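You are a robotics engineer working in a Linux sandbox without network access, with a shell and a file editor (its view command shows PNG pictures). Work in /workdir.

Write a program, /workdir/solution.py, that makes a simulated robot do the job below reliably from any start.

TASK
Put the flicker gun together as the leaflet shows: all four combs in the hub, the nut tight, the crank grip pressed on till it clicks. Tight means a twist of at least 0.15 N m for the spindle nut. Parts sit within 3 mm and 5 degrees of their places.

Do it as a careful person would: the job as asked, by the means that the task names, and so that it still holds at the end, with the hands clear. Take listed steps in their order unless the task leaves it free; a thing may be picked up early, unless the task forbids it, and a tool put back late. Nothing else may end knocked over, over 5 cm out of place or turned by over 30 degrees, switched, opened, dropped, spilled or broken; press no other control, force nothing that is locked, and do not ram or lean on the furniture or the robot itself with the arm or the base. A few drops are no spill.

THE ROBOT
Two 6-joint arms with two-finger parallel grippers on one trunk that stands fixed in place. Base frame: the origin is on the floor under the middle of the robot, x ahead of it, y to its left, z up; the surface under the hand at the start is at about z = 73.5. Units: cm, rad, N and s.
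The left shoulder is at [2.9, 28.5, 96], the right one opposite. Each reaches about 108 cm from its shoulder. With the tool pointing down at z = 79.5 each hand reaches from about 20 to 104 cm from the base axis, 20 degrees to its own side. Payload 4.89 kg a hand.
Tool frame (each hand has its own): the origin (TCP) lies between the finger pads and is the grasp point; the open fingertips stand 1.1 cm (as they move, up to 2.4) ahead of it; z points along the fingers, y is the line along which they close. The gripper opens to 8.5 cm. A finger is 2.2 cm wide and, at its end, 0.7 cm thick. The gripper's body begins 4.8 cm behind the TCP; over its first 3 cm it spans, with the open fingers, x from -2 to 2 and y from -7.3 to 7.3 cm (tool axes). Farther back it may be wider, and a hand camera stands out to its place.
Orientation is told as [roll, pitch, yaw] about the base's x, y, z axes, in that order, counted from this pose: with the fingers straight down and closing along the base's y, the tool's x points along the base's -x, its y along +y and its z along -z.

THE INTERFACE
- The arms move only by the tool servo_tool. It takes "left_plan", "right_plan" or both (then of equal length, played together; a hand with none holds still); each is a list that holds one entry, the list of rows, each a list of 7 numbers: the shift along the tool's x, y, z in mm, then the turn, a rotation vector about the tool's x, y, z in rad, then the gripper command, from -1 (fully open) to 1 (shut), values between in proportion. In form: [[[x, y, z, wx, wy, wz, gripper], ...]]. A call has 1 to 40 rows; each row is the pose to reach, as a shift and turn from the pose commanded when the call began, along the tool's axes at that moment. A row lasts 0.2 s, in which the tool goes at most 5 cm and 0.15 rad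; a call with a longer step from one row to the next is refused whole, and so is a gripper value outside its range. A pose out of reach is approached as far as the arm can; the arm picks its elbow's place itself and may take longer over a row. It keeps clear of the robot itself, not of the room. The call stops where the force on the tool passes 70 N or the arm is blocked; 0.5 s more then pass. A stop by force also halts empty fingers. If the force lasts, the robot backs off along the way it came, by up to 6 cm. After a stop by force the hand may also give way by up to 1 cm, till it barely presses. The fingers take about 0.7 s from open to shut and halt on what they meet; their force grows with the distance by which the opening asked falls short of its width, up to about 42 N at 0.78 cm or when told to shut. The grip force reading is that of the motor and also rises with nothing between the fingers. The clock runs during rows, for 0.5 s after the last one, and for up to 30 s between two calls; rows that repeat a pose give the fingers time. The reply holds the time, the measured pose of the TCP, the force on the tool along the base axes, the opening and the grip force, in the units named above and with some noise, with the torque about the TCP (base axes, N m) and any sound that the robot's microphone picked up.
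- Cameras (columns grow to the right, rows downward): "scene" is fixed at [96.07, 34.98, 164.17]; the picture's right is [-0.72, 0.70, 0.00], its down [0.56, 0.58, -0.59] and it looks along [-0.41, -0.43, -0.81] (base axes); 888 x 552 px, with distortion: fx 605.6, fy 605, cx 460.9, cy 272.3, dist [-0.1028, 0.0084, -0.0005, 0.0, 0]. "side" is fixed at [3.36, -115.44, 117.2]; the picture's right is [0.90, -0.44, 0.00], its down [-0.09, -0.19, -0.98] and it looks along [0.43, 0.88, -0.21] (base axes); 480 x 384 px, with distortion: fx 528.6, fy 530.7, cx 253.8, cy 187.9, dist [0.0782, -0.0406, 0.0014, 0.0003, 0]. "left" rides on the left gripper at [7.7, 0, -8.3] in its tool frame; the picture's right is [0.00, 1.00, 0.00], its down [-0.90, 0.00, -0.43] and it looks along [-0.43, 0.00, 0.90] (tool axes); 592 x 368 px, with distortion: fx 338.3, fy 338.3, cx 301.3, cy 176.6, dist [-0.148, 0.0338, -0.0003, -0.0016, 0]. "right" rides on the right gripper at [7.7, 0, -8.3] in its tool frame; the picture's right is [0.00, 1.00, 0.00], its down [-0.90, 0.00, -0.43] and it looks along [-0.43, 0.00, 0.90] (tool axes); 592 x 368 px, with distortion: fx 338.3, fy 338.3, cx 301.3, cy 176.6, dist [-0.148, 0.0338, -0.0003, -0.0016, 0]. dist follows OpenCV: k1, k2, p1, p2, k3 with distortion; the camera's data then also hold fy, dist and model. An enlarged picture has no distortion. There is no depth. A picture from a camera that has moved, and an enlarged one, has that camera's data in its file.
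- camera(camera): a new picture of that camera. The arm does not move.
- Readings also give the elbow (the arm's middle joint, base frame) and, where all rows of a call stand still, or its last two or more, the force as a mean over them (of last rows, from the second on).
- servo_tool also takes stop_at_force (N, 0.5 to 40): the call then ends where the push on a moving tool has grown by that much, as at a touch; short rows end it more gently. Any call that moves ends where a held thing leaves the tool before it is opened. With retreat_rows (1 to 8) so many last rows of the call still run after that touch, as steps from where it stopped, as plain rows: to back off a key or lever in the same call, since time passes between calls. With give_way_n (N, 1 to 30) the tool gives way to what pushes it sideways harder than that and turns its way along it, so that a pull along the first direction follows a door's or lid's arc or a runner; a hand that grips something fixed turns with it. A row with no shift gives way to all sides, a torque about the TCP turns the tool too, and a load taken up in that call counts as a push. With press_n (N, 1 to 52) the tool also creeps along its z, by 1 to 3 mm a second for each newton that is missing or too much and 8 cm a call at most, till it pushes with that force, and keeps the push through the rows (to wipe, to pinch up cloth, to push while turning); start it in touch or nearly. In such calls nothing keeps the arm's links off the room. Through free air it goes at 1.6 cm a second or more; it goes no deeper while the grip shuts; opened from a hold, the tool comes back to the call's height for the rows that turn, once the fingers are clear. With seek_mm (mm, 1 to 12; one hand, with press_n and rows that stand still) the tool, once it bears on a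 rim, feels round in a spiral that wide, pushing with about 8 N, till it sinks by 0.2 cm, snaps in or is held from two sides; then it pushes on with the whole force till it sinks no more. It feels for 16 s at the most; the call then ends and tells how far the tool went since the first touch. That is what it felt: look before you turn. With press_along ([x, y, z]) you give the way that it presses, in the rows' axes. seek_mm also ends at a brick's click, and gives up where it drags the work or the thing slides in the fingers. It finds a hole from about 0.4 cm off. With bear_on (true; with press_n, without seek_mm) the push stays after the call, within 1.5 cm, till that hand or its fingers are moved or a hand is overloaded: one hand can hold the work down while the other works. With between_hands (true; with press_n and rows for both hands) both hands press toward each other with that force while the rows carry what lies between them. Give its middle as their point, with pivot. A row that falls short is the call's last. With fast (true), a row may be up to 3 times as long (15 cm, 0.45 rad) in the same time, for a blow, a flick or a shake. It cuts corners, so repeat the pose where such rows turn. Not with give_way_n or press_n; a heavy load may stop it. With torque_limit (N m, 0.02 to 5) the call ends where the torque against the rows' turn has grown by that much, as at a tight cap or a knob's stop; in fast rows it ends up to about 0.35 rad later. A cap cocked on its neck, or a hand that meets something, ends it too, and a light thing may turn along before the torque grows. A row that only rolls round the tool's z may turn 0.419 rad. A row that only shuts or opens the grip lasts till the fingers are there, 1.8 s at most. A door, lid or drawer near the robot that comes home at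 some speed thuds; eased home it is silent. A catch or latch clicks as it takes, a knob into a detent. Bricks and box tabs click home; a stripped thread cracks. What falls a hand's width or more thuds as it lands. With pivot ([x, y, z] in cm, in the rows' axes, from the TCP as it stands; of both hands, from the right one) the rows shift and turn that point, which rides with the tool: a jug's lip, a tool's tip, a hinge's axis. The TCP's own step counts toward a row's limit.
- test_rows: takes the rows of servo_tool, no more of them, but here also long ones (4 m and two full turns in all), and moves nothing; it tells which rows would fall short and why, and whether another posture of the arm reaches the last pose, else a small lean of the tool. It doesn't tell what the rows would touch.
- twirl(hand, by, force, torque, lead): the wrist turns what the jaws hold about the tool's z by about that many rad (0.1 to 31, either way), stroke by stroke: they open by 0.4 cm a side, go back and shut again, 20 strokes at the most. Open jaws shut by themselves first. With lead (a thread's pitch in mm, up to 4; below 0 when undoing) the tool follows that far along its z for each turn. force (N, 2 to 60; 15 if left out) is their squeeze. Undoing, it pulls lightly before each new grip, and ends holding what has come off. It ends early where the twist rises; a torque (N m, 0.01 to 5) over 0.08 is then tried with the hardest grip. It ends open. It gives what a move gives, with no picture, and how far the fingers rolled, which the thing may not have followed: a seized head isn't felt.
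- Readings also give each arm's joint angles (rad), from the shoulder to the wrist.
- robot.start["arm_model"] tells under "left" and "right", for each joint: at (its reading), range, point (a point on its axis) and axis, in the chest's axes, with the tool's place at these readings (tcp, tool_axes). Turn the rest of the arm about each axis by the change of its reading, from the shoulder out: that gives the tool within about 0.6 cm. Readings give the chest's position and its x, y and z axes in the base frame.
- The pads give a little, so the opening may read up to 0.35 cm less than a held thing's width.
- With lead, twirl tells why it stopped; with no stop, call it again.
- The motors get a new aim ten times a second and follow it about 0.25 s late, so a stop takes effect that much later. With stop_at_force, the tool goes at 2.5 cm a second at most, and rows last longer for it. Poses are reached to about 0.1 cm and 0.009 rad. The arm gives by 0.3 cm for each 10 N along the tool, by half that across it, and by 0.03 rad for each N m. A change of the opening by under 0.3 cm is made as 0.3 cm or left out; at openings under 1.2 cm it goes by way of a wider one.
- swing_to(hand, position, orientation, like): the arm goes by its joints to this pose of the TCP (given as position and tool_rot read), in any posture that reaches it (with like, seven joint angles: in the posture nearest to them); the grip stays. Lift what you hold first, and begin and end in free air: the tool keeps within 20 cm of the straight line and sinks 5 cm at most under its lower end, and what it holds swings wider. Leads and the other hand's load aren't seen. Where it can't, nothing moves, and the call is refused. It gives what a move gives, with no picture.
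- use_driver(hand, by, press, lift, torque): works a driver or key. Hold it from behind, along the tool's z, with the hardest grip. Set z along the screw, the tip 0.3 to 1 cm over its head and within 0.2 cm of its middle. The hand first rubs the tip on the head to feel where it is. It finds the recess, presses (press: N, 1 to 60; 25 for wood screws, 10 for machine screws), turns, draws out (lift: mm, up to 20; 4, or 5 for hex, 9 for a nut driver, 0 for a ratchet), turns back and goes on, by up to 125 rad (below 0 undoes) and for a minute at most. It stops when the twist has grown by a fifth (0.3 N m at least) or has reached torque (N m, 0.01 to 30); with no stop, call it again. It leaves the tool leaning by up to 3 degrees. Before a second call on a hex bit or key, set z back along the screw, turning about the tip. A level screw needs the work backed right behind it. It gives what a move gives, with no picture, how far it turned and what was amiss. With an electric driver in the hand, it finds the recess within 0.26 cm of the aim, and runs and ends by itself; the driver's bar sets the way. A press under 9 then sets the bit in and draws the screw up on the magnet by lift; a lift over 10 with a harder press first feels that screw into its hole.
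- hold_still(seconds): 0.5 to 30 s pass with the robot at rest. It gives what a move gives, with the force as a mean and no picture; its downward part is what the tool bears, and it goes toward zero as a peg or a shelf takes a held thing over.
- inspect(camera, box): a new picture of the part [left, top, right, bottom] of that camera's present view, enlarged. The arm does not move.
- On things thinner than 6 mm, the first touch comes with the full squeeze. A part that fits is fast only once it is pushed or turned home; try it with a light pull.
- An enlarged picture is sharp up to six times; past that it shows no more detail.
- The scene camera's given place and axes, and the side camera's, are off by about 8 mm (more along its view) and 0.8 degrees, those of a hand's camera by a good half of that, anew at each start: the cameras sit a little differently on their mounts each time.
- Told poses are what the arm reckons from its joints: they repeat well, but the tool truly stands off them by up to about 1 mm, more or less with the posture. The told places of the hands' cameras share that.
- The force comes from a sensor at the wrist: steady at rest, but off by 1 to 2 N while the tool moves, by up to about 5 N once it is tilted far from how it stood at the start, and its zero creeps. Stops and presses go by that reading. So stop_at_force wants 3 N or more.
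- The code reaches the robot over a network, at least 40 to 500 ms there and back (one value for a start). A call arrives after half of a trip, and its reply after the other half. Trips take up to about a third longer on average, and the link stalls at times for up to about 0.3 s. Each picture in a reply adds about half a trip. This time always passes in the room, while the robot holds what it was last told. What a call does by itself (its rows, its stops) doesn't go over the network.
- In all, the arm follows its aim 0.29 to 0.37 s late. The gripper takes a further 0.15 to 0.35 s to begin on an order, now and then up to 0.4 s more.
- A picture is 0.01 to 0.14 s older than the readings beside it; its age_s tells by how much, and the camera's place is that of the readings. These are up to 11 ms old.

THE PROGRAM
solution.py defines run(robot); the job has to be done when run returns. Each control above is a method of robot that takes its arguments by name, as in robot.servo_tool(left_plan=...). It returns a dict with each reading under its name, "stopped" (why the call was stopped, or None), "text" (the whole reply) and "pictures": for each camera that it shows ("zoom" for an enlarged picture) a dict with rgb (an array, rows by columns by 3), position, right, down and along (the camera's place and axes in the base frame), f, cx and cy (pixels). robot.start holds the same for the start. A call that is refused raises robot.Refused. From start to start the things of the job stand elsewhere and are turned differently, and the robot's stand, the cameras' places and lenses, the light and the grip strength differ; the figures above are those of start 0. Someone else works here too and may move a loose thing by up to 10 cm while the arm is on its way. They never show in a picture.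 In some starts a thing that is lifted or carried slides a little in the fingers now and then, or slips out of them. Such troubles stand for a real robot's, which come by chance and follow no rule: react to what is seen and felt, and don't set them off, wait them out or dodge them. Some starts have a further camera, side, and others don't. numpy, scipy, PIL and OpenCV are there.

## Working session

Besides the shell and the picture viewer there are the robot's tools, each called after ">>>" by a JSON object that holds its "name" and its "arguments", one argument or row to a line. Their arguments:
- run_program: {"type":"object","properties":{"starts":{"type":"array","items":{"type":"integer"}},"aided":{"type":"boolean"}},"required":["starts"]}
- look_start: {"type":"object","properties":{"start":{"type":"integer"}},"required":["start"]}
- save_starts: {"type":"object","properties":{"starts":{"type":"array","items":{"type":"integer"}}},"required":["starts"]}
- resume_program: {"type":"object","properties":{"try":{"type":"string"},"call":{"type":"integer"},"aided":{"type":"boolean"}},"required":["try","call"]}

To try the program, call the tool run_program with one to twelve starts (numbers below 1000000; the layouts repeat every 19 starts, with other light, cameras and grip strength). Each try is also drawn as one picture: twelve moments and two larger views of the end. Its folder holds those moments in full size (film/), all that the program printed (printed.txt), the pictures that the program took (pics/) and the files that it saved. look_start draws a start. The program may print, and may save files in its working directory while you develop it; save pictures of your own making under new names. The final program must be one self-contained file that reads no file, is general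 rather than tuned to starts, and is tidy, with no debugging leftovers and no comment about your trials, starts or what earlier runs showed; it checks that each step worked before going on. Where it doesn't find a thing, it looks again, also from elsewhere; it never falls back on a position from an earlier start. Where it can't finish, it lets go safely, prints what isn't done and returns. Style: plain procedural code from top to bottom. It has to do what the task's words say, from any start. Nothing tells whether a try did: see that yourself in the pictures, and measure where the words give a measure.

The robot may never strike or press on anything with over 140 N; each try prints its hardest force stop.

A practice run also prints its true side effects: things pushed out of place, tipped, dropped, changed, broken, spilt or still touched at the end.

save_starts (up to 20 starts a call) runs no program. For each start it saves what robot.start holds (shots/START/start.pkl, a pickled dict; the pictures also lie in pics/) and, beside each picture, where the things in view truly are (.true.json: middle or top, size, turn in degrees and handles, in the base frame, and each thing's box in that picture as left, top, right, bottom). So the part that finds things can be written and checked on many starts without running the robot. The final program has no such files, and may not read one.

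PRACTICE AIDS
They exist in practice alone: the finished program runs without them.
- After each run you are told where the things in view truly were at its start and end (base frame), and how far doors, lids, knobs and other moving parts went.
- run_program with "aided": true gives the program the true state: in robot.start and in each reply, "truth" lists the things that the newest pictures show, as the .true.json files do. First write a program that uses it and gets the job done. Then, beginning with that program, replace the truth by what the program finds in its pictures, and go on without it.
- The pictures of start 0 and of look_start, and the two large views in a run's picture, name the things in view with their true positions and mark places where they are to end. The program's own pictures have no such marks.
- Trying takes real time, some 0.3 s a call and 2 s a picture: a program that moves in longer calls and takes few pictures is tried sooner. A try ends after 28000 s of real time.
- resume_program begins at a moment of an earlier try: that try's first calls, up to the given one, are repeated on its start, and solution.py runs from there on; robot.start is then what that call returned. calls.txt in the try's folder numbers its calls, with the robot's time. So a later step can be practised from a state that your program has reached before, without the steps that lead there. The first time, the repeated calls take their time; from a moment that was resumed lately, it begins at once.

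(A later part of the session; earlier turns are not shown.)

```bash
cd /workdir; mkdir -p tmp; cat > tmp/ov.py <<'E'
import pickle, json, numpy as np, cv2
ims=[]
for s in range(19):
    d=pickle.load(open(f'shots/{s}/start.pkl','rb'))
    print('==',s,d['left_position'],d['left_tool_rot'],d['right_position'],d['right_tool_rot'],d['chest position'],{c:(p['rgb'].shape[:2],round(p['f'])) for c,p in d['pictures'].items()}, d['pictures']['scene']['position'])
    t=json.load(open(f'shots/{s}/pics/000_scene.true.json'))
    for th in t['things']:
        print('   ',th['name'],th['centre'],th['size'],th['yaw'],th['tilt'],th['foot_top_z'], {k:v for k,v in th.items() if k not in('name','centre','size','yaw','tilt','foot_top_z','box')})
    im=cv2.resize(d['pictures']['scene']['rgb'][:,:,::-1],(640,400),interpolation=cv2.INTER_AREA)
    cv2.putText(im,str(s),(5,25),0,1,(0,255,255),2)
    ims.append(im)
ims.append(ims[0]*0)
for k in range(0,20,9):
    sub=ims[k:k+9]
    while len(sub)%3: sub.append(ims[0]*0)
    cv2.imwrite(f'tmp/ov{k}.png',np.vstack([np.hstack(sub[i:i+3]) for i in range(0,len(sub),3)]))
E
python3 tmp/ov.py
```

```text
== 0 [53.28, 17.43, 107.21] [0.0, -0.002, 0.0] [56.45, -29.37, 103.26] [0.0, 0.0, 0.0] [-0.0, -0.0, 96.01] {'scene': ((552, 888), 606), 'right': ((368, 592), 338), 'left': ((368, 592), 338), 'side': ((384, 480), 529)} [ 96.07  34.98 164.17]
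    slotted hub [44.0, -16.5, 77.7] [4.9, 4.9, 8.4] 80.0 0 [73.5, 81.9] {}
    spring comb [67.0, -26.8, 78.5] [5.3, 0.8, 8.4] -90.0 2 [74.2, 82.8] {}
    spring comb [67.0, -38.8, 78.5] [5.3, 0.8, 8.4] -90.0 2 [74.2, 82.8] {}
    spring comb [74.5, -26.8, 78.5] [5.3, 0.8, 8.4] -90.0 2 [74.2, 82.8] {}
    spring comb [74.5, -38.8, 78.5] [5.3, 0.8, 8.4] -90.0 2 [74.2, 82.8] {}
    flick roller [56.0, -36.0, 78.6] [1.8, 1.8, 8.4] -90.0 0 [74.4, 82.8] {}
    side cover [65.5, 26.2, 76.0] [15.6, 18.8, 1.7] -113.0 0 [75.2, 76.9] {}
    crank [45.8, 12.3, 75.2] [8.5, 2.6, 2.2] -78.0 18 [73.5, 76.9] {}
    spindle nut [48.6, 22.2, 75.2] [2.7, 2.7, 1.6] 175.0 0 [74.4, 76.0] {}
    crank grip [56.8, -22.2, 75.8] [3.1, 3.0, 4.9] -120.0 82 [74.0, 77.7] {}
    gun drum [63.9, -6.6, 81.1] [20.8, 18.8, 13.5] -90.0 0 [74.4, 87.9] {}
    flicker gun work board [65.0, -4.0, 74.9] [90.0, 36.0, 2.9] -90.0 0 [73.5, 76.4] {}
== 1 [53.27, 17.43, 111.62] [0.0, 0.0, 0.0] [66.11, -31.78, 110.26] [0.0, 0.002, 0.0] [0.02, 0.02, 96.0] {'scene': ((552, 888), 590), 'right': ((368, 592), 338), 'left': ((368, 592), 338), 'side': ((384, 480), 529)} [ 14.66 -69.67 139.56]
    slotted hub [48.6, -16.6, 78.6] [4.9, 4.9, 8.4] 53.0 0 [74.4, 82.8] {}
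    spring comb [67.0, -26.8, 78.5] [5.3, 0.8, 8.4] -90.0 2 [74.2, 82.8] {}
    spring comb [67.0, -38.8, 78.5] [5.3, 0.8, 8.4] -90.0 2 [74.2, 82.8] {}
    spring comb [74.5, -26.8, 78.5] [5.3, 0.8, 8.4] -90.0 2 [74.2, 82.8] {}
    spring comb [74.5, -38.8, 78.5] [5.3, 0.8, 8.4] -90.0 2 [74.2, 82.8] {}
    flick roller [56.0, -36.0, 78.6] [1.8, 1.8, 8.4] -90.0 0 [74.4, 82.8] {}
    side cover [70.4, 22.1, 76.0] [15.6, 18.8, 1.7] -78.0 0 [75.2, 76.9] {}
    crank [50.0, 22.1, 76.3] [8.5, 2.6, 2.2] 111.0 0 [75.2, 77.4] {}
    spindle nut [48.4, 33.0, 75.2] [2.7, 2.7, 1.6] 57.0 0 [74.4, 76.0] {}
    crank grip [51.5, -42.3, 75.8] [3.1, 3.0, 4.9] 45.0 82 [74.0, 77.7] {}
    gun drum [63.9, -6.6, 81.1] [20.8, 18.8, 13.5] -90.0 0 [74.4, 87.9] {}
    flicker gun work board [65.0, -4.0, 74.9] [90.0, 36.0, 2.9] -90.0 0 [73.5, 76.4] {}
== 2 [57.98, 27.42, 108.54] [0.0, 0.002, 0.002] [52.36, -19.97, 111.41] [0.002, 0.0, 0.0] [-0.01, -0.01, 96.0] {'scene': ((552, 888), 654), 'right': ((368, 592), 338), 'left': ((368, 592), 338), 'side': ((384, 480), 529)} [ 17.29  70.84 151.15]
    slotted hub [58.7, -11.5, 78.6] [4.9, 4.9, 8.4] -48.0 0 [74.4, 82.8] {}
    spring comb [67.0, -11.8, 78.5] [5.3, 0.8, 8.4] -90.0 2 [74.2, 82.8] {}
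    spring comb [67.0, -23.8, 78.5] [5.3, 0.8, 8.4] -90.0 2 [74.2, 82.8] {}
    spring comb [74.5, -11.8, 78.5] [5.3, 0.8, 8.4] -90.0 2 [74.2, 82.8] {}
    spring comb [74.5, -23.8, 78.5] [5.3, 0.8, 8.4] -90.0 2 [74.2, 82.8] {}
    flick roller [56.0, -21.0, 78.6] [1.8, 1.8, 8.4] -90.0 0 [74.4, 82.8] {}
    side cover [70.8, 45.0, 76.0] [15.6, 18.8, 1.7] 15.0 5 [74.3, 77.8] {}
    crank [49.3, 49.1, 75.5] [8.5, 2.6, 2.2] -139.0 0 [74.4, 76.6] {}
    spindle nut [54.5, 24.7, 75.2] [2.7, 2.7, 1.6] -144.0 0 [74.4, 76.0] {}
    crank grip [45.4, -27.9, 75.2] [3.1, 3.0, 4.9] -124.0 97 [72.8, 77.7] {}
    gun drum [63.9, 8.4, 81.1] [20.8, 18.8, 13.5] -90.0 0 [74.4, 87.9] {}
    flicker gun work board [65.0, 11.0, 74.9] [90.0, 36.0, 2.9] -90.0 0 [73.5, 76.4] {}
== 3 [53.69, 16.11, 107.92] [0.0, 0.0, 0.0] [64.59, -35.13, 106.32] [0.0, 0.002, 0.0] [-0.0, -0.01, 95.99] {'scene': ((552, 888), 560), 'right': ((368, 592), 338), 'left': ((368, 592), 338), 'side': ((384, 480), 435)} [ 85.83  65.24 145.89]
    slotted hub [40.7, -9.2, 77.7] [4.9, 4.9, 8.4] -50.0 0 [73.5, 81.9] {}
    spring comb [67.0, -21.8, 78.5] [5.3, 0.8, 8.4] -90.0 2 [74.2, 82.8] {}
    spring comb [67.0, -33.8, 78.5] [5.3, 0.8, 8.4] -90.0 2 [74.2, 82.8] {}
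    spring comb [74.5, -21.8, 78.5] [5.3, 0.8, 8.4] -90.0 2 [74.2, 82.8] {}
    spring comb [74.5, -33.8, 78.5] [5.3, 0.8, 8.4] -90.0 2 [74.2, 82.8] {}
    flick roller [56.0, -31.0, 78.6] [1.8, 1.8, 8.4] -90.0 0 [74.4, 82.8] {}
    side cover [68.4, 28.4, 76.0] [15.6, 18.8, 1.7] -87.0 0 [75.2, 76.9] {}
    crank [55.2, 38.3, 75.5] [8.5, 2.6, 2.2] -85.0 0 [74.4, 76.6] {}
    spindle nut [33.2, 14.9, 74.3] [2.7, 2.7, 1.6] -22.0 0 [73.5, 75.1] {}
    crank grip [55.0, -45.8, 75.4] [3.1, 3.0, 4.9] -169.0 70 [73.0, 77.7] {}
    gun drum [63.9, -1.6, 81.1] [20.8, 18.8, 13.5] -90.0 0 [74.4, 87.9] {}
    flicker gun work board [65.0, 1.0, 74.9] [90.0, 36.0, 2.9] -90.0 0 [73.5, 76.4] {}
== 4 [70.2, 31.75, 104.31] [0.0, 0.0, 0.0] [53.07, -18.09, 107.55] [0.0, 0.0, 0.0] [0.01, 0.02, 96.01] {'scene': ((552, 888), 555), 'right': ((368, 592), 338), 'left': ((368, 592), 338), 'side': ((384, 480), 529)} [ 50.87 -35.92 163.92]
    slotted hub [70.4, -7.6, 78.6] [4.9, 4.9, 8.4] 173.0 0 [74.4, 82.8] {}
    spring comb [82.0, -11.8, 78.5] [5.3, 0.8, 8.4] -90.0 2 [74.2, 82.8] {}
    spring comb [82.0, -23.8, 78.5] [5.3, 0.8, 8.4] -90.0 2 [74.2, 82.8] {}
    spring comb [89.5, -11.8, 78.5] [5.3, 0.8, 8.4] -90.0 2 [74.2, 82.8] {}
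    spring comb [89.5, -23.8, 78.5] [5.3, 0.8, 8.4] -90.0 2 [74.2, 82.8] {}
    flick roller [71.0, -21.0, 78.6] [1.8, 1.8, 8.4] -90.0 0 [74.4, 82.8] {}
    side cover [85.5, 36.2, 76.0] [15.6, 18.8, 1.7] -76.0 0 [75.2, 76.9] {}
    crank [66.5, 35.5, 76.2] [8.5, 2.6, 2.2] 31.0 14 [74.3, 78.1] {}
    spindle nut [72.2, 23.8, 75.2] [2.7, 2.7, 1.6] -90.0 0 [74.4, 76.0] {}
    crank grip [67.7, -26.6, 75.8] [3.1, 3.0, 4.9] -43.0 82 [74.0, 77.7] {}
    gun drum [78.9, 8.4, 81.1] [20.8, 18.8, 13.5] -90.0 0 [74.4, 87.9] {}
    flicker gun work board [80.0, 11.0, 74.9] [90.0, 36.0, 2.9] -90.0 0 [73.5, 76.4] {}
== 5 [54.87, 11.64, 104.0] [0.0, 0.0, 0.0] [58.64, -38.79, 103.44] [0.0, -0.002, 0.0] [-0.01, 0.01, 96.01] {'scene': ((552, 888), 703), 'right': ((368, 592), 338), 'left': ((368, 592), 338), 'side': ((384, 480), 529)} [  99.57 -102.15  162.55]
    slotted hub [63.5, -25.7, 78.6] [4.9, 4.9, 8.4] 149.0 0 [74.4, 82.8] {}
    spring comb [77.0, -26.8, 78.5] [5.3, 0.8, 8.4] -90.0 2 [74.2, 82.8] {}
    spring comb [77.0, -38.8, 78.5] [5.3, 0.8, 8.4] -90.0 2 [74.2, 82.8] {}
    spring comb [84.5, -26.9, 78.5] [5.3, 0.8, 8.4] -90.0 2 [74.2, 82.8] {}
    spring comb [84.5, -38.9, 78.5] [5.3, 0.8, 8.4] -90.0 2 [74.2, 82.8] {}
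    flick roller [66.0, -36.0, 78.6] [1.8, 1.8, 8.4] -90.0 0 [74.4, 82.8] {}
    side cover [82.2, 32.3, 75.9] [15.6, 18.8, 1.7] 151.0 4 [74.2, 77.5] {}
    crank [65.7, 16.6, 75.5] [8.5, 2.6, 2.2] 72.0 0 [74.4, 76.6] {}
    spindle nut [41.8, 5.9, 74.3] [2.7, 2.7, 1.6] -129.0 0 [73.5, 75.1] {}
    crank grip [57.2, -42.6, 75.7] [3.1, 3.0, 4.9] 124.0 75 [73.6, 77.8] {}
    gun drum [73.9, -6.6, 81.1] [20.8, 18.8, 13.5] -90.0 0 [74.4, 87.9] {}
    flicker gun work board [75.0, -4.0, 74.9] [90.0, 36.0, 2.9] -90.0 0 [73.5, 76.4] {}
== 6 [51.51, 22.15, 104.21] [0.0, 0.0, 0.0] [54.07, -25.65, 107.04] [-0.004, 0.0, 0.002] [-0.01, 0.01, 96.01] {'scene': ((552, 888), 556), 'right': ((368, 592), 338), 'left': ((368, 592), 338), 'side': ((384, 480), 434)} [103.35  53.   160.17]
    slotted hub [68.1, -23.6, 78.6] [4.9, 4.9, 8.4] 150.0 0 [74.4, 82.8] {}
    spring comb [77.0, -21.8, 78.5] [5.3, 0.8, 8.4] -90.0 2 [74.2, 82.8] {}
    spring comb [77.0, -33.8, 78.5] [5.3, 0.8, 8.4] -90.0 2 [74.2, 82.8] {}
    spring comb [84.5, -21.9, 78.5] [5.3, 0.8, 8.4] -90.0 2 [74.2, 82.8] {}
    spring comb [84.5, -33.9, 78.5] [5.3, 0.8, 8.4] -90.0 2 [74.2, 82.8] {}
    flick roller [66.0, -31.0, 78.6] [1.8, 1.8, 8.4] -90.0 0 [74.4, 82.8] {}
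    side cover [82.0, 33.1, 76.0] [15.6, 18.8, 1.7] -118.0 5 [74.2, 77.9] {}
    crank [56.9, 35.7, 75.5] [8.5, 2.6, 2.2] -168.0 0 [74.4, 76.6] {}
    spindle nut [66.9, 28.6, 75.2] [2.7, 2.7, 1.6] -59.0 0 [74.4, 76.0] {}
    crank grip [65.4, -42.1, 75.8] [3.1, 3.0, 4.9] 66.0 82 [74.0, 77.7] {}
    gun drum [73.9, -1.6, 81.1] [20.8, 18.8, 13.5] -90.0 0 [74.4, 87.9] {}
    flicker gun work board [75.0, 1.0, 74.9] [90.0, 36.0, 2.9] -90.0 0 [73.5, 76.4] {}
== 7 [60.71, 25.73, 110.98] [0.0, -0.002, 0.0] [51.86, -21.27, 105.57] [0.0, 0.0, 0.0] [0.01, -0.01, 96.0] {'scene': ((552, 888), 703), 'right': ((368, 592), 338), 'left': ((368, 592), 338), 'side': ((384, 480), 529)} [ 97.5  -79.06 184.04]
    slotted hub [54.0, -33.3, 78.6] [4.9, 4.9, 8.4] -62.0 0 [74.4, 82.8] {}
    spring comb [72.0, -16.8, 78.5] [5.3, 0.8, 8.4] -90.0 2 [74.2, 82.8] {}
    spring comb [72.0, -28.8, 78.5] [5.3, 0.8, 8.4] -90.0 2 [74.2, 82.8] {}
    spring comb [79.5, -16.8, 78.5] [5.3, 0.8, 8.4] -90.0 2 [74.2, 82.8] {}
    spring comb [79.5, -28.8, 78.5] [5.3, 0.8, 8.4] -90.0 2 [74.2, 82.8] {}
    flick roller [61.0, -26.0, 78.6] [1.8, 1.8, 8.4] -90.0 0 [74.4, 82.8] {}
    side cover [75.9, 37.9, 76.0] [15.6, 18.8, 1.7] 63.0 5 [74.2, 77.8] {}
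    crank [56.4, 32.3, 76.3] [8.5, 2.6, 2.2] -105.0 0 [75.2, 77.4] {}
    spindle nut [38.9, 26.3, 74.3] [2.7, 2.7, 1.6] 16.0 0 [73.5, 75.1] {}
    crank grip [54.7, -5.7, 75.8] [3.1, 3.0, 4.9] -7.0 82 [74.0, 77.7] {}
    gun drum [68.9, 3.4, 81.1] [20.8, 18.8, 13.5] -90.0 0 [74.4, 87.9] {}
    flicker gun work board [70.0, 6.0, 74.9] [90.0, 36.0, 2.9] -90.0 0 [73.5, 76.4] {}
== 8 [54.08, 14.72, 109.56] [0.0, 0.0, 0.0] [49.16, -41.71, 102.08] [0.0, 0.002, 0.0] [-0.02, 0.0, 95.98] {'scene': ((552, 888), 548), 'right': ((368, 592), 338), 'left': ((368, 592), 338), 'side': ((384, 480), 492)} [ 40.98 -59.38 170.51]
    slotted hub [60.3, -47.9, 78.6] [4.9, 4.9, 8.4] -85.0 0 [74.4, 82.8] {}
    spring comb [77.0, -26.8, 78.5] [5.3, 0.8, 8.4] -90.0 2 [74.2, 82.8] {}
    spring comb [77.0, -38.8, 78.5] [5.3, 0.8, 8.4] -90.0 2 [74.2, 82.8] {}
    spring comb [84.5, -26.8, 78.5] [5.3, 0.8, 8.4] -90.0 2 [74.2, 82.8] {}
    spring comb [84.5, -38.8, 78.5] [5.3, 0.8, 8.4] -90.0 2 [74.2, 82.8] {}
    flick roller [66.0, -36.0, 78.6] [1.8, 1.8, 8.4] -90.0 0 [74.4, 82.8] {}
    side cover [84.5, 26.3, 76.0] [15.6, 18.8, 1.7] -171.0 5 [74.3, 77.7] {}
    crank [54.6, 22.8, 74.6] [8.5, 2.6, 2.2] 85.0 0 [73.5, 75.7] {}
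    spindle nut [65.7, 11.1, 75.2] [2.7, 2.7, 1.6] 71.0 0 [74.4, 76.0] {}
    crank grip [59.7, -14.8, 75.8] [3.1, 3.0, 4.9] -95.0 82 [74.0, 77.7] {}
    gun drum [73.9, -6.6, 81.1] [20.8, 18.8, 13.5] -90.0 0 [74.4, 87.9] {}
== 9 [61.68, 30.35, 101.98] [-0.002, -0.002, 0.0] [53.62, -16.33, 102.97] [0.0, 0.0, -0.002] [0.01, 0.01, 96.01] {'scene': ((552, 888), 703), 'right': ((368, 592), 338), 'left': ((368, 592), 338), 'side': ((384, 480), 529)} [ 31.06 -99.12 161.39]
    slotted hub [45.6, -30.7, 76.0] [4.9, 4.9, 8.4] 92.0 90 [72.6, 79.4] {}
    spring comb [72.0, -11.8, 78.5] [5.3, 0.8, 8.4] -90.0 2 [74.2, 82.8] {}
    spring comb [72.0, -23.8, 78.5] [5.3, 0.8, 8.4] -90.0 2 [74.2, 82.8] {}
    spring comb [79.5, -11.8, 78.5] [5.3, 0.8, 8.4] -90.0 2 [74.2, 82.8] {}
    spring comb [79.5, -23.8, 78.5] [5.3, 0.8, 8.4] -90.0 2 [74.2, 82.8] {}
    flick roller [61.0, -21.0, 78.6] [1.8, 1.8, 8.4] -90.0 0 [74.4, 82.8] {}
    side cover [78.9, 46.8, 75.9] [15.6, 18.8, 1.7] -55.0 4 [74.2, 77.6] {}
    crank [51.9, 39.3, 75.5] [8.5, 2.6, 2.2] -11.0 13 [73.5, 77.6] {}
    spindle nut [61.2, 27.0, 75.2] [2.7, 2.7, 1.6] 103.0 0 [74.4, 76.0] {}
    crank grip [59.1, -6.9, 75.8] [3.1, 3.0, 4.9] 34.0 82 [74.0, 77.7] {}
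    gun drum [68.9, 8.4, 81.1] [20.8, 18.8, 13.5] -90.0 0 [74.4, 87.9] {}
    flicker gun work board [70.0, 11.0, 74.9] [90.0, 36.0, 2.9] -90.0 0 [73.5, 76.4] {}
== 10 [52.9, 18.59, 104.66] [0.0, 0.0, 0.0] [54.74, -26.27, 101.63] [-0.002, -0.002, 0.0] [-0.0, -0.03, 96.0] {'scene': ((552, 888), 548), 'right': ((368, 592), 338), 'left': ((368, 592), 338), 'side': ((384, 480), 419)} [ 84.44 -52.68 159.86]
    slotted hub [46.6, -6.8, 77.7] [4.9, 4.9, 8.4] -68.0 0 [73.5, 81.9] {}
    spring comb [72.0, -21.8, 78.5] [5.3, 0.8, 8.4] -90.0 2 [74.2, 82.8] {}
    spring comb [72.0, -33.8, 78.5] [5.3, 0.8, 8.4] -90.0 2 [74.2, 82.8] {}
    spring comb [79.5, -21.8, 78.5] [5.3, 0.8, 8.4] -90.0 2 [74.2, 82.8] {}
    spring comb [79.5, -33.8, 78.5] [5.3, 0.8, 8.4] -90.0 2 [74.2, 82.8] {}
    flick roller [61.0, -31.0, 78.6] [1.8, 1.8, 8.4] -90.0 0 [74.4, 82.8] {}
    side cover [76.5, 29.2, 76.0] [15.6, 18.8, 1.7] -1.0 0 [75.2, 76.9] {}
    crank [57.6, 24.7, 75.9] [8.5, 2.6, 2.2] -3.0 23 [74.3, 77.5] {}
    spindle nut [47.6, 19.2, 74.3] [2.7, 2.7, 1.6] 32.0 0 [73.5, 75.1] {}
    crank grip [59.1, -24.7, 75.8] [3.1, 3.0, 4.9] 18.0 82 [74.0, 77.7] {}
    gun drum [68.9, -1.6, 81.1] [20.8, 18.8, 13.5] -90.0 0 [74.4, 87.9] {}
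    flicker gun work board [70.0, 1.0, 74.9] [90.0, 36.0, 2.9] -90.0 0 [73.5, 76.4] {}
== 11 [58.39, 15.83, 104.32] [0.0, 0.0, 0.0] [67.05, -35.22, 102.4] [-0.003, -0.002, 0.0] [0.0, 0.0, 96.02] {'scene': ((552, 888), 647), 'right': ((368, 592), 338), 'left': ((368, 592), 338), 'side': ((384, 480), 529)} [  9.   -84.69 141.09]
    slotted hub [40.0, -10.2, 77.7] [4.9, 4.9, 8.4] -24.0 0 [73.5, 81.9] {}
    spring comb [67.0, -21.8, 78.5] [5.3, 0.8, 8.4] -90.0 2 [74.2, 82.8] {}
    spring comb [67.0, -33.8, 78.5] [5.3, 0.8, 8.4] -90.0 2 [74.2, 82.8] {}
    spring comb [74.5, -21.8, 78.5] [5.3, 0.8, 8.4] -90.0 2 [74.2, 82.8] {}
    spring comb [74.5, -33.8, 78.5] [5.3, 0.8, 8.4] -90.0 2 [74.2, 82.8] {}
    flick roller [56.0, -31.0, 78.6] [1.8, 1.8, 8.4] -90.0 0 [74.4, 82.8] {}
    side cover [69.1, 30.3, 76.0] [15.6, 18.8, 1.7] 135.0 0 [75.2, 76.9] {}
    crank [50.3, 36.5, 75.5] [8.5, 2.6, 2.2] 6.0 0 [74.4, 76.6] {}
    spindle nut [50.7, 6.5, 75.2] [2.7, 2.7, 1.6] -165.0 0 [74.4, 76.0] {}
    crank grip [62.1, -56.1, 75.0] [3.1, 3.0, 4.9] -112.0 81 [72.9, 77.0] {}
    gun drum [63.9, -1.6, 81.1] [20.8, 18.8, 13.5] -90.0 0 [74.4, 87.9] {}
    flicker gun work board [65.0, 1.0, 74.9] [90.0, 36.0, 2.9] -90.0 0 [73.5, 76.4] {}
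== 12 [59.22, 18.16, 101.24] [0.0, -0.001, 0.0] [49.55, -26.28, 109.05] [0.002, 0.002, -0.002] [-0.02, 0.01, 96.01] {'scene': ((552, 888), 562), 'right': ((368, 592), 338), 'left': ((368, 592), 338), 'side': ((384, 480), 529)} [ 28.28 -87.21 142.26]
    slotted hub [51.6, -26.2, 78.6] [4.9, 4.9, 8.4] -103.0 0 [74.4, 82.8] {}
    spring comb [67.0, -26.8, 78.5] [5.3, 0.8, 8.4] -90.0 2 [74.2, 82.8] {}
    spring comb [67.0, -38.8, 78.5] [5.3, 0.8, 8.4] -90.0 2 [74.2, 82.8] {}
    spring comb [74.5, -26.8, 78.5] [5.3, 0.8, 8.4] -90.0 2 [74.2, 82.8] {}
    spring comb [74.5, -38.8, 78.5] [5.3, 0.8, 8.4] -90.0 2 [74.2, 82.8] {}
    flick roller [56.0, -36.0, 78.6] [1.8, 1.8, 8.4] -90.0 0 [74.4, 82.8] {}
    side cover [65.6, 24.3, 76.0] [15.6, 18.8, 1.7] 118.0 0 [75.2, 76.9] {}
    crank [43.3, 12.5, 74.6] [8.5, 2.6, 2.2] -112.0 0 [73.5, 75.7] {}
    spindle nut [49.4, 23.2, 75.2] [2.7, 2.7, 1.6] -60.0 0 [74.4, 76.0] {}
    crank grip [55.8, -55.9, 74.9] [3.1, 3.0, 4.9] 94.0 80 [72.5, 77.3] {}
    gun drum [63.9, -6.6, 81.1] [20.8, 18.8, 13.5] -90.0 0 [74.4, 87.9] {}
    flicker gun work board [65.0, -4.0, 74.9] [90.0, 36.0, 2.9] -90.0 0 [73.5, 76.4] {}
== 13 [53.84, 15.64, 110.8] [0.0, 0.0, 0.0] [56.81, -31.61, 101.29] [0.002, 0.0, 0.0] [0.0, 0.0, 96.0] {'scene': ((552, 888), 557), 'right': ((368, 592), 338), 'left': ((368, 592), 338), 'side': ((384, 480), 529)} [ 38.54  69.12 146.77]
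    slotted hub [66.2, -46.1, 76.0] [4.9, 4.9, 8.4] 167.0 90 [73.5, 78.4] {}
    spring comb [77.0, -16.8, 78.5] [5.3, 0.8, 8.4] -90.0 2 [74.2, 82.8] {}
    spring comb [77.0, -28.8, 78.5] [5.3, 0.8, 8.4] -90.0 2 [74.2, 82.8] {}
    spring comb [84.5, -16.9, 78.5] [5.3, 0.8, 8.4] -90.0 2 [74.2, 82.8] {}
    spring comb [84.5, -28.9, 78.5] [5.3, 0.8, 8.4] -90.0 2 [74.2, 82.8] {}
    flick roller [66.0, -26.0, 78.6] [1.8, 1.8, 8.4] -90.0 0 [74.4, 82.8] {}
    side cover [77.8, 32.9, 76.0] [15.6, 18.8, 1.7] 20.0 0 [75.2, 76.9] {}
    crank [55.6, 31.7, 75.3] [8.5, 2.6, 2.2] -18.0 9 [73.5, 77.1] {}
    spindle nut [63.4, 29.7, 75.2] [2.7, 2.7, 1.6] -168.0 0 [74.4, 76.0] {}
    crank grip [62.9, -33.2, 75.8] [3.1, 3.0, 4.9] -105.0 82 [74.0, 77.7] {}
    gun drum [73.9, 3.4, 81.1] [20.8, 18.8, 13.5] -90.0 0 [74.4, 87.9] {}
    flicker gun work board [75.0, 6.0, 74.9] [90.0, 36.0, 2.9] -90.0 0 [73.5, 76.4] {}
== 14 [53.58, 16.56, 111.21] [0.0, 0.0, 0.0] [60.41, -32.68, 107.41] [0.0, 0.0, -0.002] [-0.0, -0.01, 95.99] {'scene': ((552, 888), 579), 'right': ((368, 592), 338), 'left': ((368, 592), 338), 'side': ((384, 480), 529)} [ 21.28 -76.82 136.97]
    slotted hub [50.1, -19.0, 76.0] [4.9, 4.9, 8.4] -118.0 90 [73.5, 78.4] {}
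    spring comb [77.0, -31.8, 78.5] [5.3, 0.8, 8.4] -90.0 2 [74.2, 82.8] {}
    spring comb [77.0, -43.8, 78.5] [5.3, 0.8, 8.4] -90.0 2 [74.2, 82.8] {}
    spring comb [84.5, -31.9, 78.5] [5.3, 0.8, 8.4] -90.0 2 [74.2, 82.8] {}
    spring comb [84.5, -43.9, 78.5] [5.3, 0.8, 8.4] -90.0 2 [74.2, 82.8] {}
    flick roller [66.0, -41.0, 78.6] [1.8, 1.8, 8.4] -90.0 0 [74.4, 82.8] {}
    side cover [70.5, 24.6, 76.0] [15.6, 18.8, 1.7] 91.0 5 [74.3, 77.7] {}
    crank [54.9, 22.5, 75.2] [8.5, 2.6, 2.2] 26.0 9 [73.5, 76.9] {}
    spindle nut [62.4, 12.7, 75.2] [2.7, 2.7, 1.6] -80.0 0 [74.4, 76.0] {}
    crank grip [57.9, -50.5, 75.8] [3.1, 3.0, 4.9] -118.0 82 [74.0, 77.7] {}
    gun drum [73.9, -11.6, 81.1] [20.8, 18.8, 13.5] -90.0 0 [74.4, 87.9] {}
    flicker gun work board [75.0, -9.0, 74.9] [90.0, 36.0, 2.9] -90.0 0 [73.5, 76.4] {}
== 15 [62.96, 21.7, 101.27] [0.0, 0.0, 0.0] [58.91, -44.74, 110.67] [0.0, 0.002, 0.0] [-0.02, 0.01, 96.0] {'scene': ((552, 888), 703), 'right': ((368, 592), 338), 'left': ((368, 592), 338), 'side': ((384, 480), 459)} [  20.89 -108.27  153.23]
    slotted hub [71.1, -29.1, 78.6] [4.9, 4.9, 8.4] 99.0 0 [74.4, 82.8] {}
    spring comb [82.0, -31.8, 78.5] [5.3, 0.8, 8.4] -90.0 2 [74.2, 82.8] {}
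    spring comb [82.0, -43.8, 78.5] [5.3, 0.8, 8.4] -90.0 2 [74.2, 82.8] {}
    spring comb [89.5, -31.8, 78.5] [5.3, 0.8, 8.4] -90.0 2 [74.2, 82.8] {}
    spring comb [89.5, -43.8, 78.5] [5.3, 0.8, 8.4] -90.0 2 [74.2, 82.8] {}
    flick roller [71.0, -41.0, 78.6] [1.8, 1.8, 8.4] -90.0 0 [74.4, 82.8] {}
    side cover [86.9, 17.9, 76.0] [15.6, 18.8, 1.7] 24.0 0 [75.2, 76.9] {}
    crank [66.8, 20.2, 75.5] [8.5, 2.6, 2.2] -179.0 0 [74.4, 76.6] {}
    spindle nut [66.5, 28.7, 75.2] [2.7, 2.7, 1.6] 164.0 0 [74.4, 76.0] {}
    crank grip [63.2, -50.1, 75.8] [3.1, 3.0, 4.9] 167.0 82 [74.0, 77.7] {}
    gun drum [78.9, -11.6, 81.1] [20.8, 18.8, 13.5] -90.0 0 [74.4, 87.9] {}
    flicker gun work board [80.0, -9.0, 74.9] [90.0, 36.0, 2.9] -90.0 0 [73.5, 76.4] {}
== 16 [54.14, 14.82, 111.35] [0.0, -0.002, 0.0] [70.87, -34.63, 102.99] [0.0, 0.0, 0.0] [-0.0, -0.01, 96.0] {'scene': ((552, 888), 501), 'right': ((368, 592), 338), 'left': ((368, 592), 338), 'side': ((384, 480), 451)} [ 68.61  55.32 162.56]
    slotted hub [50.1, -3.3, 78.6] [4.9, 4.9, 8.4] 81.0 0 [74.4, 82.8] {}
    spring comb [67.0, -26.8, 78.5] [5.3, 0.8, 8.4] -90.0 2 [74.2, 82.8] {}
    spring comb [67.0, -38.8, 78.5] [5.3, 0.8, 8.4] -90.0 2 [74.2, 82.8] {}
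    spring comb [74.5, -26.8, 78.5] [5.3, 0.8, 8.4] -90.0 2 [74.2, 82.8] {}
    spring comb [74.5, -38.8, 78.5] [5.3, 0.8, 8.4] -90.0 2 [74.2, 82.8] {}
    flick roller [56.0, -36.0, 78.6] [1.8, 1.8, 8.4] -90.0 0 [74.4, 82.8] {}
    side cover [71.9, 29.7, 76.0] [15.6, 18.8, 1.7] -51.0 5 [74.1, 78.0] {}
    crank [53.4, 34.3, 75.5] [8.5, 2.6, 2.2] 171.0 0 [74.4, 76.6] {}
    spindle nut [32.6, 21.0, 74.3] [2.7, 2.7, 1.6] -38.0 0 [73.5, 75.1] {}
    crank grip [50.5, -41.1, 75.8] [3.1, 3.0, 4.9] -47.0 82 [74.0, 77.7] {}
    gun drum [63.9, -6.6, 81.1] [20.8, 18.8, 13.5] -90.0 0 [74.4, 87.9] {}
    flicker gun work board [65.0, -4.0, 74.9] [90.0, 36.0, 2.9] -90.0 0 [73.5, 76.4] {}
== 17 [61.56, 26.37, 106.03] [0.0, 0.0, 0.0] [65.69, -31.91, 109.13] [0.0, 0.0, -0.002] [-0.01, 0.02, 96.01] {'scene': ((552, 888), 682), 'right': ((368, 592), 338), 'left': ((368, 592), 338), 'side': ((384, 480), 477)} [ 15.1  -36.47 165.79]
    slotted hub [54.2, -33.1, 78.6] [4.9, 4.9, 8.4] 94.0 0 [74.4, 82.8] {}
    spring comb [67.0, -11.8, 78.5] [5.3, 0.8, 8.4] -90.0 2 [74.2, 82.8] {}
    spring comb [67.0, -23.8, 78.5] [5.3, 0.8, 8.4] -90.0 2 [74.2, 82.8] {}
    spring comb [74.5, -11.8, 78.5] [5.3, 0.8, 8.4] -90.0 2 [74.2, 82.8] {}
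    spring comb [74.5, -23.8, 78.5] [5.3, 0.8, 8.4] -90.0 2 [74.2, 82.8] {}
    flick roller [56.0, -21.0, 78.6] [1.8, 1.8, 8.4] -90.0 0 [74.4, 82.8] {}
    side cover [67.1, 35.0, 76.0] [15.6, 18.8, 1.7] 159.0 0 [75.2, 76.9] {}
    crank [50.6, 49.2, 75.5] [8.5, 2.6, 2.2] -104.0 0 [74.4, 76.6] {}
    spindle nut [45.5, 6.6, 74.6] [2.7, 2.7, 1.6] -63.0 43 [72.8, 76.4] {}
    crank grip [58.8, -25.5, 75.8] [3.1, 3.0, 4.9] -51.0 82 [74.0, 77.7] {}
    gun drum [63.9, 8.4, 81.1] [20.8, 18.8, 13.5] -90.0 0 [74.4, 87.9] {}
    flicker gun work board [65.0, 11.0, 74.9] [90.0, 36.0, 2.9] -90.0 0 [73.5, 76.4] {}
== 18 [63.44, 29.26, 110.73] [0.0, -0.002, 0.0] [51.38, -22.48, 108.73] [0.0, 0.0, -0.002] [0.01, 0.0, 96.0] {'scene': ((552, 888), 546), 'right': ((368, 592), 338), 'left': ((368, 592), 338), 'side': ((384, 480), 529)} [ 69.84 -39.76 168.68]
    slotted hub [50.8, 6.5, 77.7] [4.9, 4.9, 8.4] 89.0 0 [73.5, 81.9] {}
    spring comb [77.0, -11.8, 78.5] [5.3, 0.8, 8.4] -90.0 2 [74.2, 82.8] {}
    spring comb [77.0, -23.8, 78.5] [5.3, 0.8, 8.4] -90.0 2 [74.2, 82.8] {}
    spring comb [84.5, -11.9, 78.5] [5.3, 0.8, 8.4] -90.0 2 [74.2, 82.8] {}
    spring comb [84.5, -23.9, 78.5] [5.3, 0.8, 8.4] -90.0 2 [74.2, 82.8] {}
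    flick roller [66.0, -21.0, 78.6] [1.8, 1.8, 8.4] -90.0 0 [74.4, 82.8] {}
    side cover [83.6, 43.0, 76.0] [15.6, 18.8, 1.7] -2.0 5 [74.4, 77.6] {}
    crank [59.5, 31.0, 75.5] [8.5, 2.6, 2.2] -81.0 0 [74.4, 76.6] {}
    spindle nut [61.7, 1.8, 75.2] [2.7, 2.7, 1.6] 1.0 0 [74.4, 76.0] {}
    crank grip [63.2, -7.9, 75.8] [3.1, 3.0, 4.9] -42.0 82 [74.0, 77.7] {}
    gun drum [73.9, 8.4, 81.1] [20.8, 18.8, 13.5] -90.0 0 [74.4, 87.9] {}
    flicker gun work board [75.0, 11.0, 74.9] [90.0, 36.0, 2.9] -90.0 0 [73.5, 76.4] {}
```

View /workdir/tmp/ov0.png

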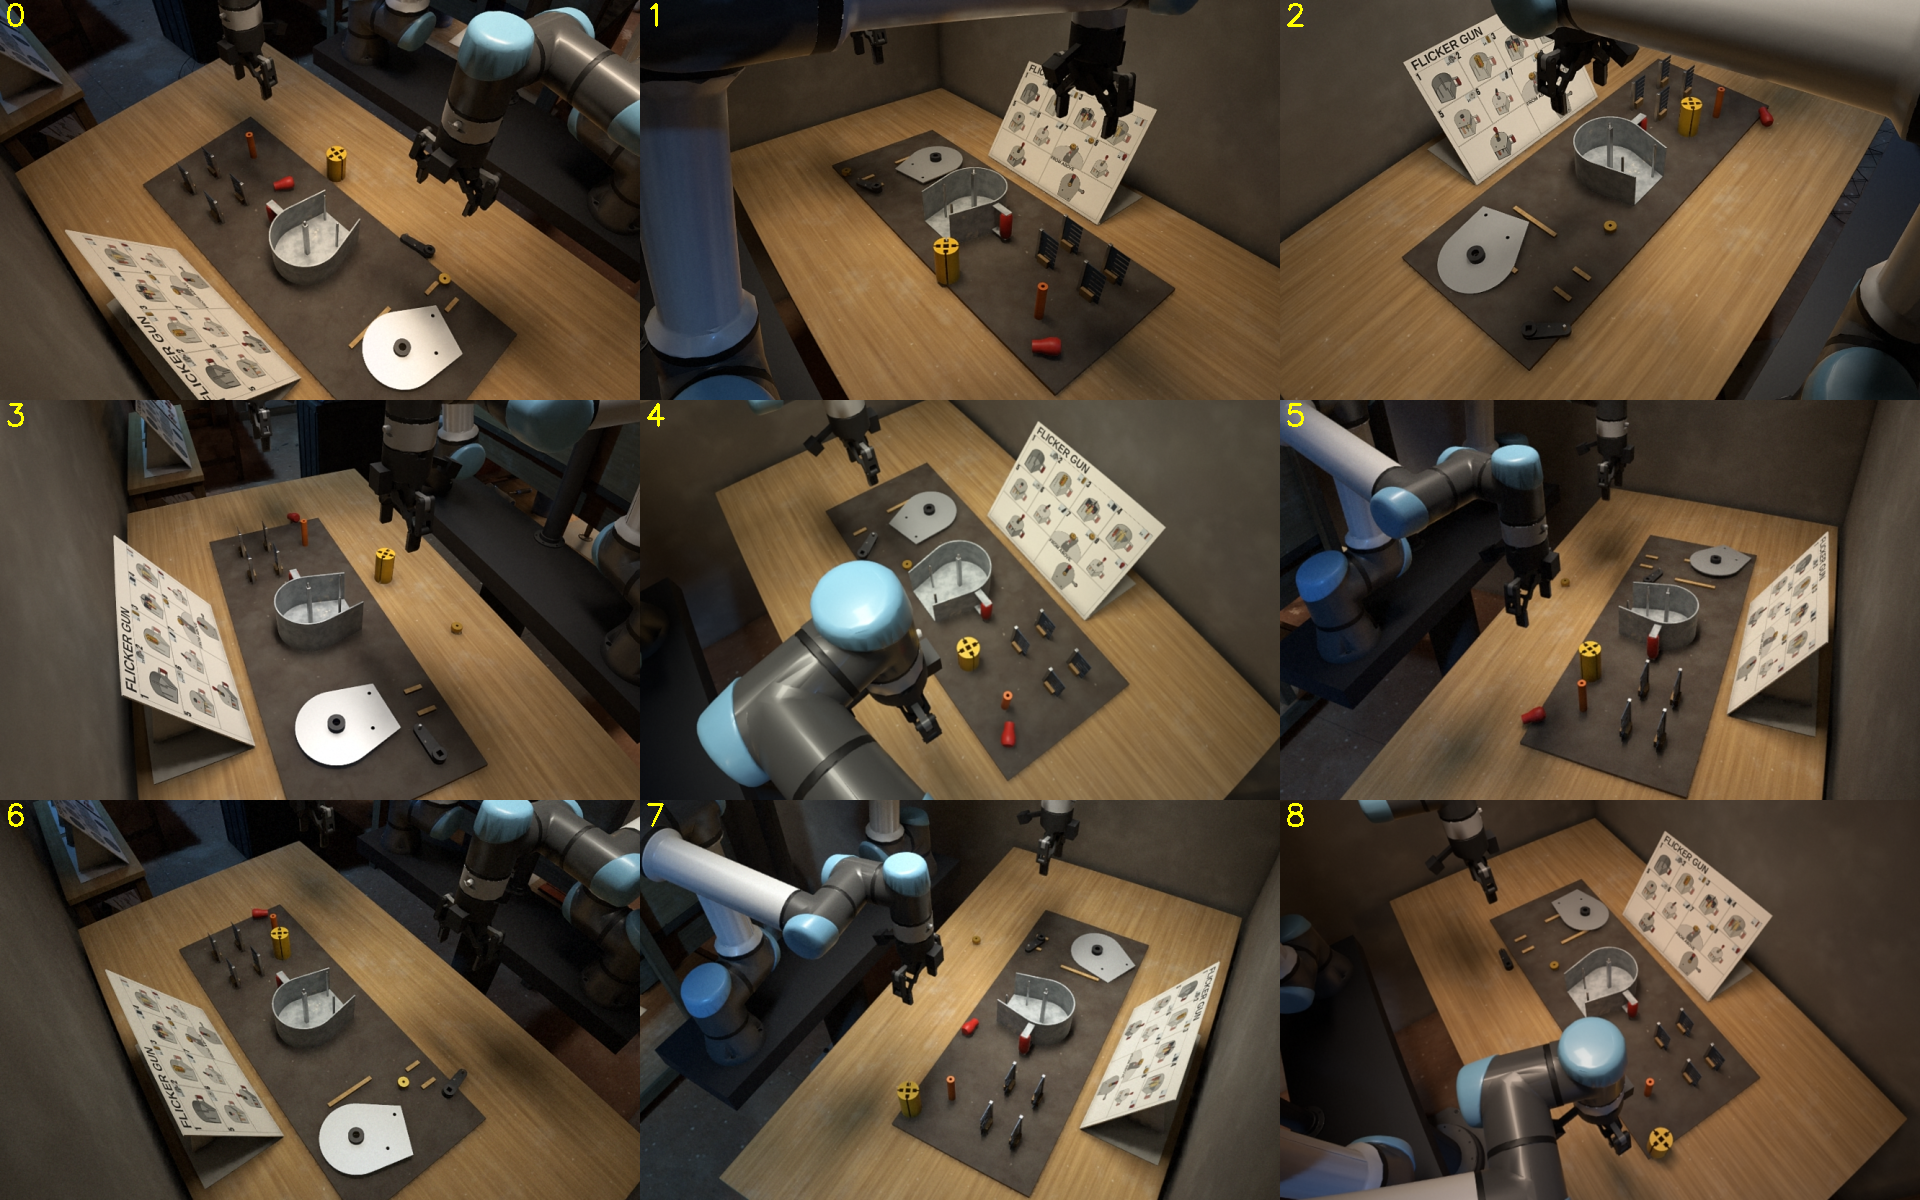

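View /workdir/tmp/ov9.png

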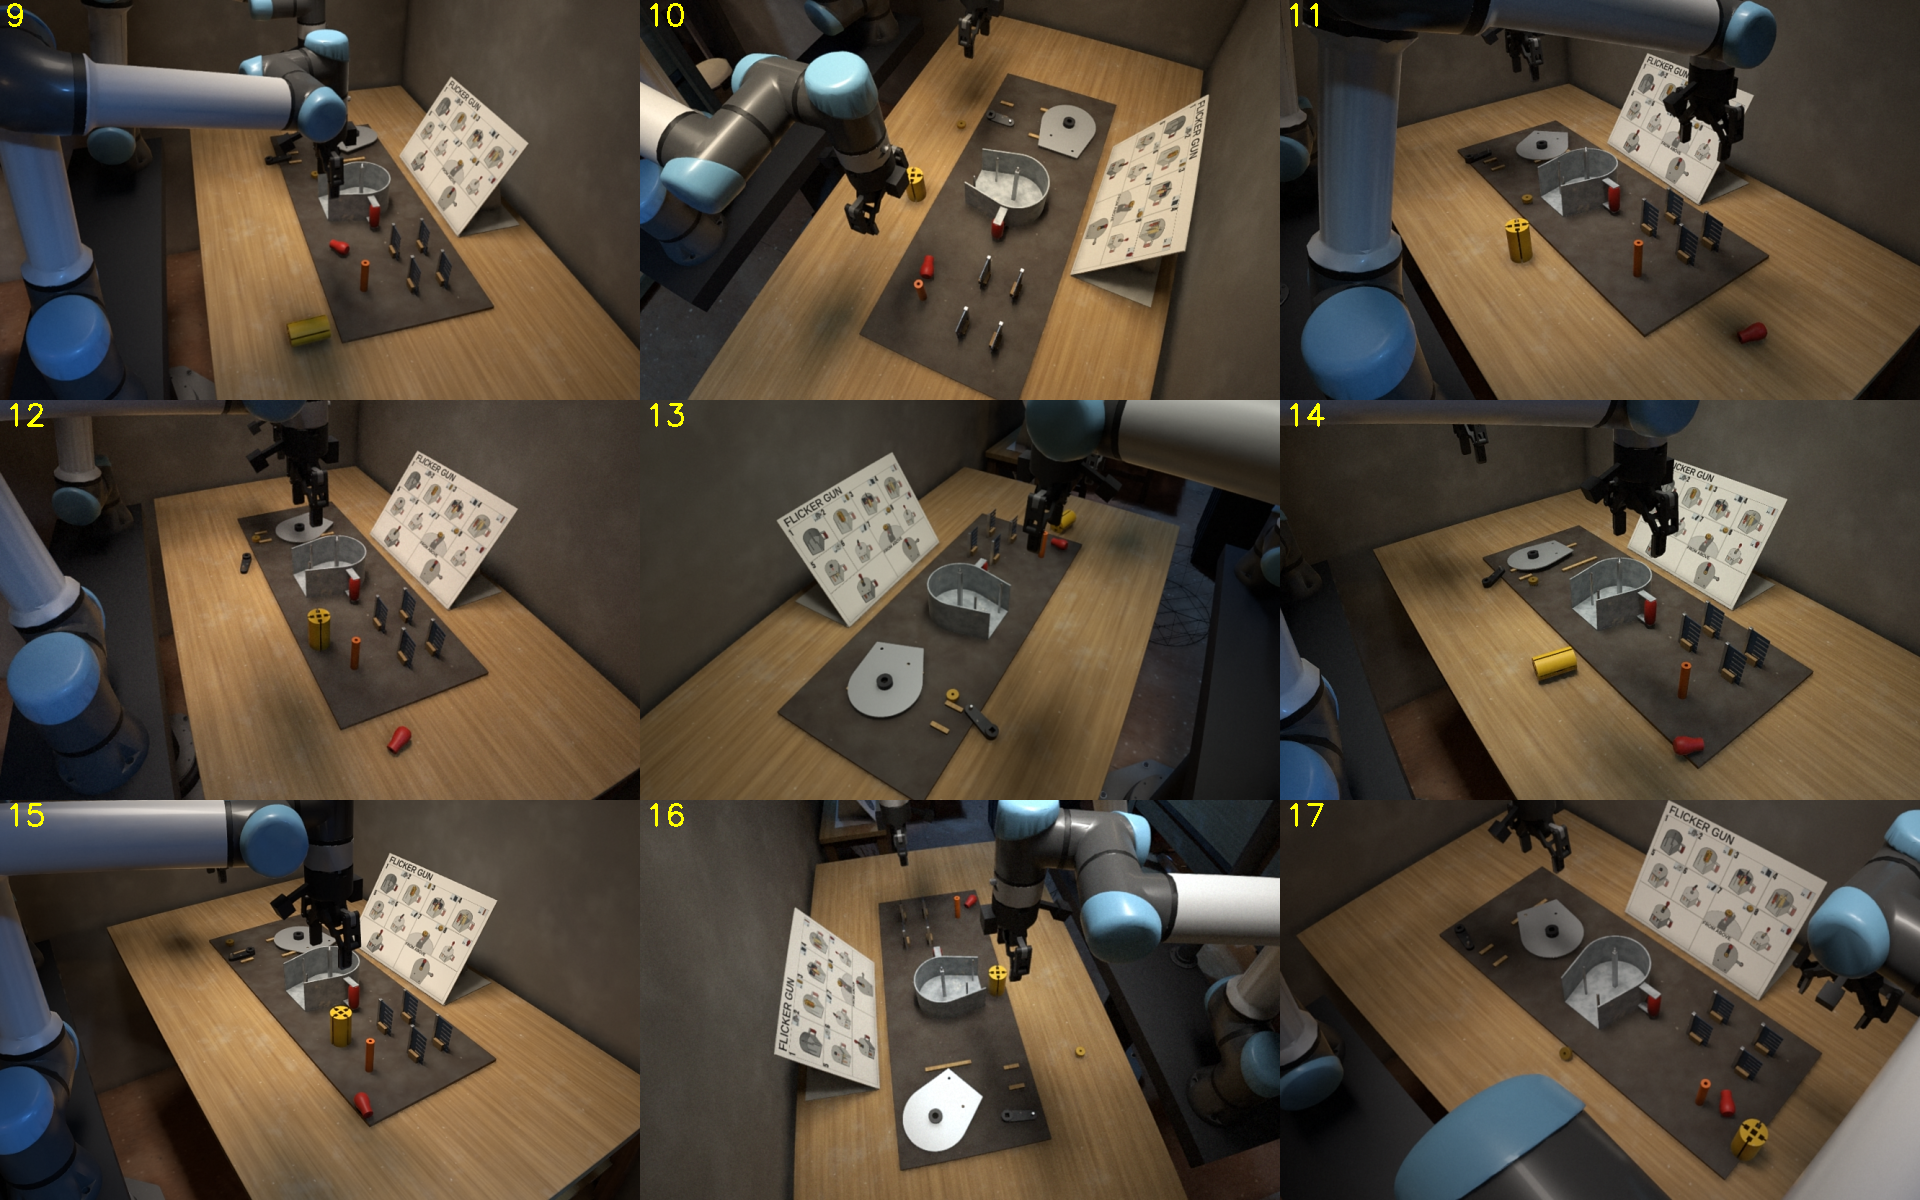

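```bash
cd /workdir; cat > solution.py <<'E'
import numpy as np, cv2
def run(robot):
    def z(cam, box, name):
        r = robot.inspect(camera=cam, box=box)
        p = r['pictures']['zoom']
        print(name, {k:(v if k!='rgb' else v.shape) for k,v in p.items()})
        print(r['text'])
        cv2.imwrite(name+'.png', p['rgb'][:,:,::-1])
    z('scene',[470,0,770,285],'all')
    z('scene',[480,0,640,110],'a')
    z('scene',[590,50,760,170],'b')
    z('scene',[470,80,630,200],'c')
    z('scene',[560,140,730,280],'d')
E
```

```text
(no output)
```

>>> {"name": "run_program", "arguments": {
  "starts": [17],
  "aided": true
}}

```text
start 17: the program ran to its end; ended at 1 s after 5 calls; force stops 0; side effects: none; picture: runs/002_start17/film.png
truly, at the start (base frame, cm): slotted hub middle [54.2, -33.1, 78.6], turned 94.0 degrees; spring comb middle [67.0, -11.8, 78.5], turned -90.0 degrees; spring comb middle [67.0, -23.8, 78.5], turned -90.0 degrees; spring comb middle [74.5, -11.8, 78.5], turned -90.0 degrees; spring comb middle [74.5, -23.8, 78.5], turned -90.0 degrees; flick roller middle [56.0, -21.0, 78.6], turned -90.0 degrees; side cover middle [67.1, 35.0, 76.0], turned 159.0 degrees; crank middle [50.6, 49.2, 75.5], turned -104.0 degrees; spindle nut middle [45.5, 6.6, 74.6], turned -63.0 degrees; crank grip middle [58.8, -25.5, 75.8], turned -51.0 degrees; gun drum middle [63.9, 8.4, 81.1], turned -90.0 degrees; flicker gun work board middle [65.0, 11.0, 74.9], turned -90.0 degrees
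truly, at the end (base frame, cm): slotted hub middle [54.2, -33.1, 78.6], turned 94.0 degrees; spring comb middle [67.0, -11.8, 78.5], turned -90.0 degrees; spring comb middle [67.0, -23.8, 78.5], turned -90.0 degrees; spring comb middle [74.5, -11.8, 78.5], turned -90.0 degrees; spring comb middle [74.5, -23.8, 78.5], turned -90.0 degrees; flick roller middle [56.0, -21.0, 78.6], turned -90.0 degrees; side cover middle [67.1, 35.0, 76.0], turned 159.0 degrees; crank middle [50.6, 49.2, 75.5], turned -104.0 degrees; spindle nut middle [45.5, 6.6, 74.6], turned -63.0 degrees; crank grip middle [58.8, -25.5, 75.8], turned -51.0 degrees; gun drum middle [63.9, 8.4, 81.1], turned -90.0 degrees; flicker gun work board middle [65.0, 11.0, 74.9], turned -90.0 degrees
all {'position': array([ 15.1 , -36.47, 165.79]), 'right': array([ 0.6784, -0.7347,  0.    ]), 'down': array([-0.6009, -0.5549, -0.5754]), 'along': array([ 0.4227,  0.3903, -0.8179]), 'f': 1263.2, 'cx': 137.5, 'cy': 525.1, 'age_s': 0.031, 'rgb': (549, 888, 3)}
1.85 times; it has an f, cx and cy of its own
a {'position': array([ 15.1 , -36.47, 165.79]), 'right': array([ 0.6784, -0.7347,  0.    ]), 'down': array([-0.6009, -0.5549, -0.5754]), 'along': array([ 0.4227,  0.3903, -0.8179]), 'f': 3236.6, 'cx': -37.2, 'cy': 1325.1, 'age_s': 0.045, 'rgb': (549, 888, 3)}
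4.75 times; it has an f, cx and cy of its own
b {'position': array([ 15.1 , -36.47, 165.79]), 'right': array([ 0.6784, -0.7347,  0.    ]), 'down': array([-0.6009, -0.5549, -0.5754]), 'along': array([ 0.4227,  0.3903, -0.8179]), 'f': 2957.9, 'cx': -507.9, 'cy': 996.3, 'age_s': 0.038, 'rgb': (549, 888, 3)}
4.34 times; it has an f, cx and cy of its own
c {'position': array([ 15.1 , -36.47, 165.79]), 'right': array([ 0.6784, -0.7347,  0.    ]), 'down': array([-0.6009, -0.5549, -0.5754]), 'along': array([ 0.4227,  0.3903, -0.8179]), 'f': 3049.1, 'cx': 39.8, 'cy': 873.4, 'age_s': 0.054, 'rgb': (549, 888, 3)}
4.47 times; it has an f, cx and cy of its own
d {'position': array([ 15.1 , -36.47, 165.79]), 'right': array([ 0.6784, -0.7347,  0.    ]), 'down': array([-0.6009, -0.5549, -0.5754]), 'along': array([ 0.4227,  0.3903, -0.8179]), 'f': 2618.7, 'cx': -274.2, 'cy': 518.9, 'age_s': 0.047, 'rgb': (549, 888, 3)}
3.84 times; it has an f, cx and cy of its own
```

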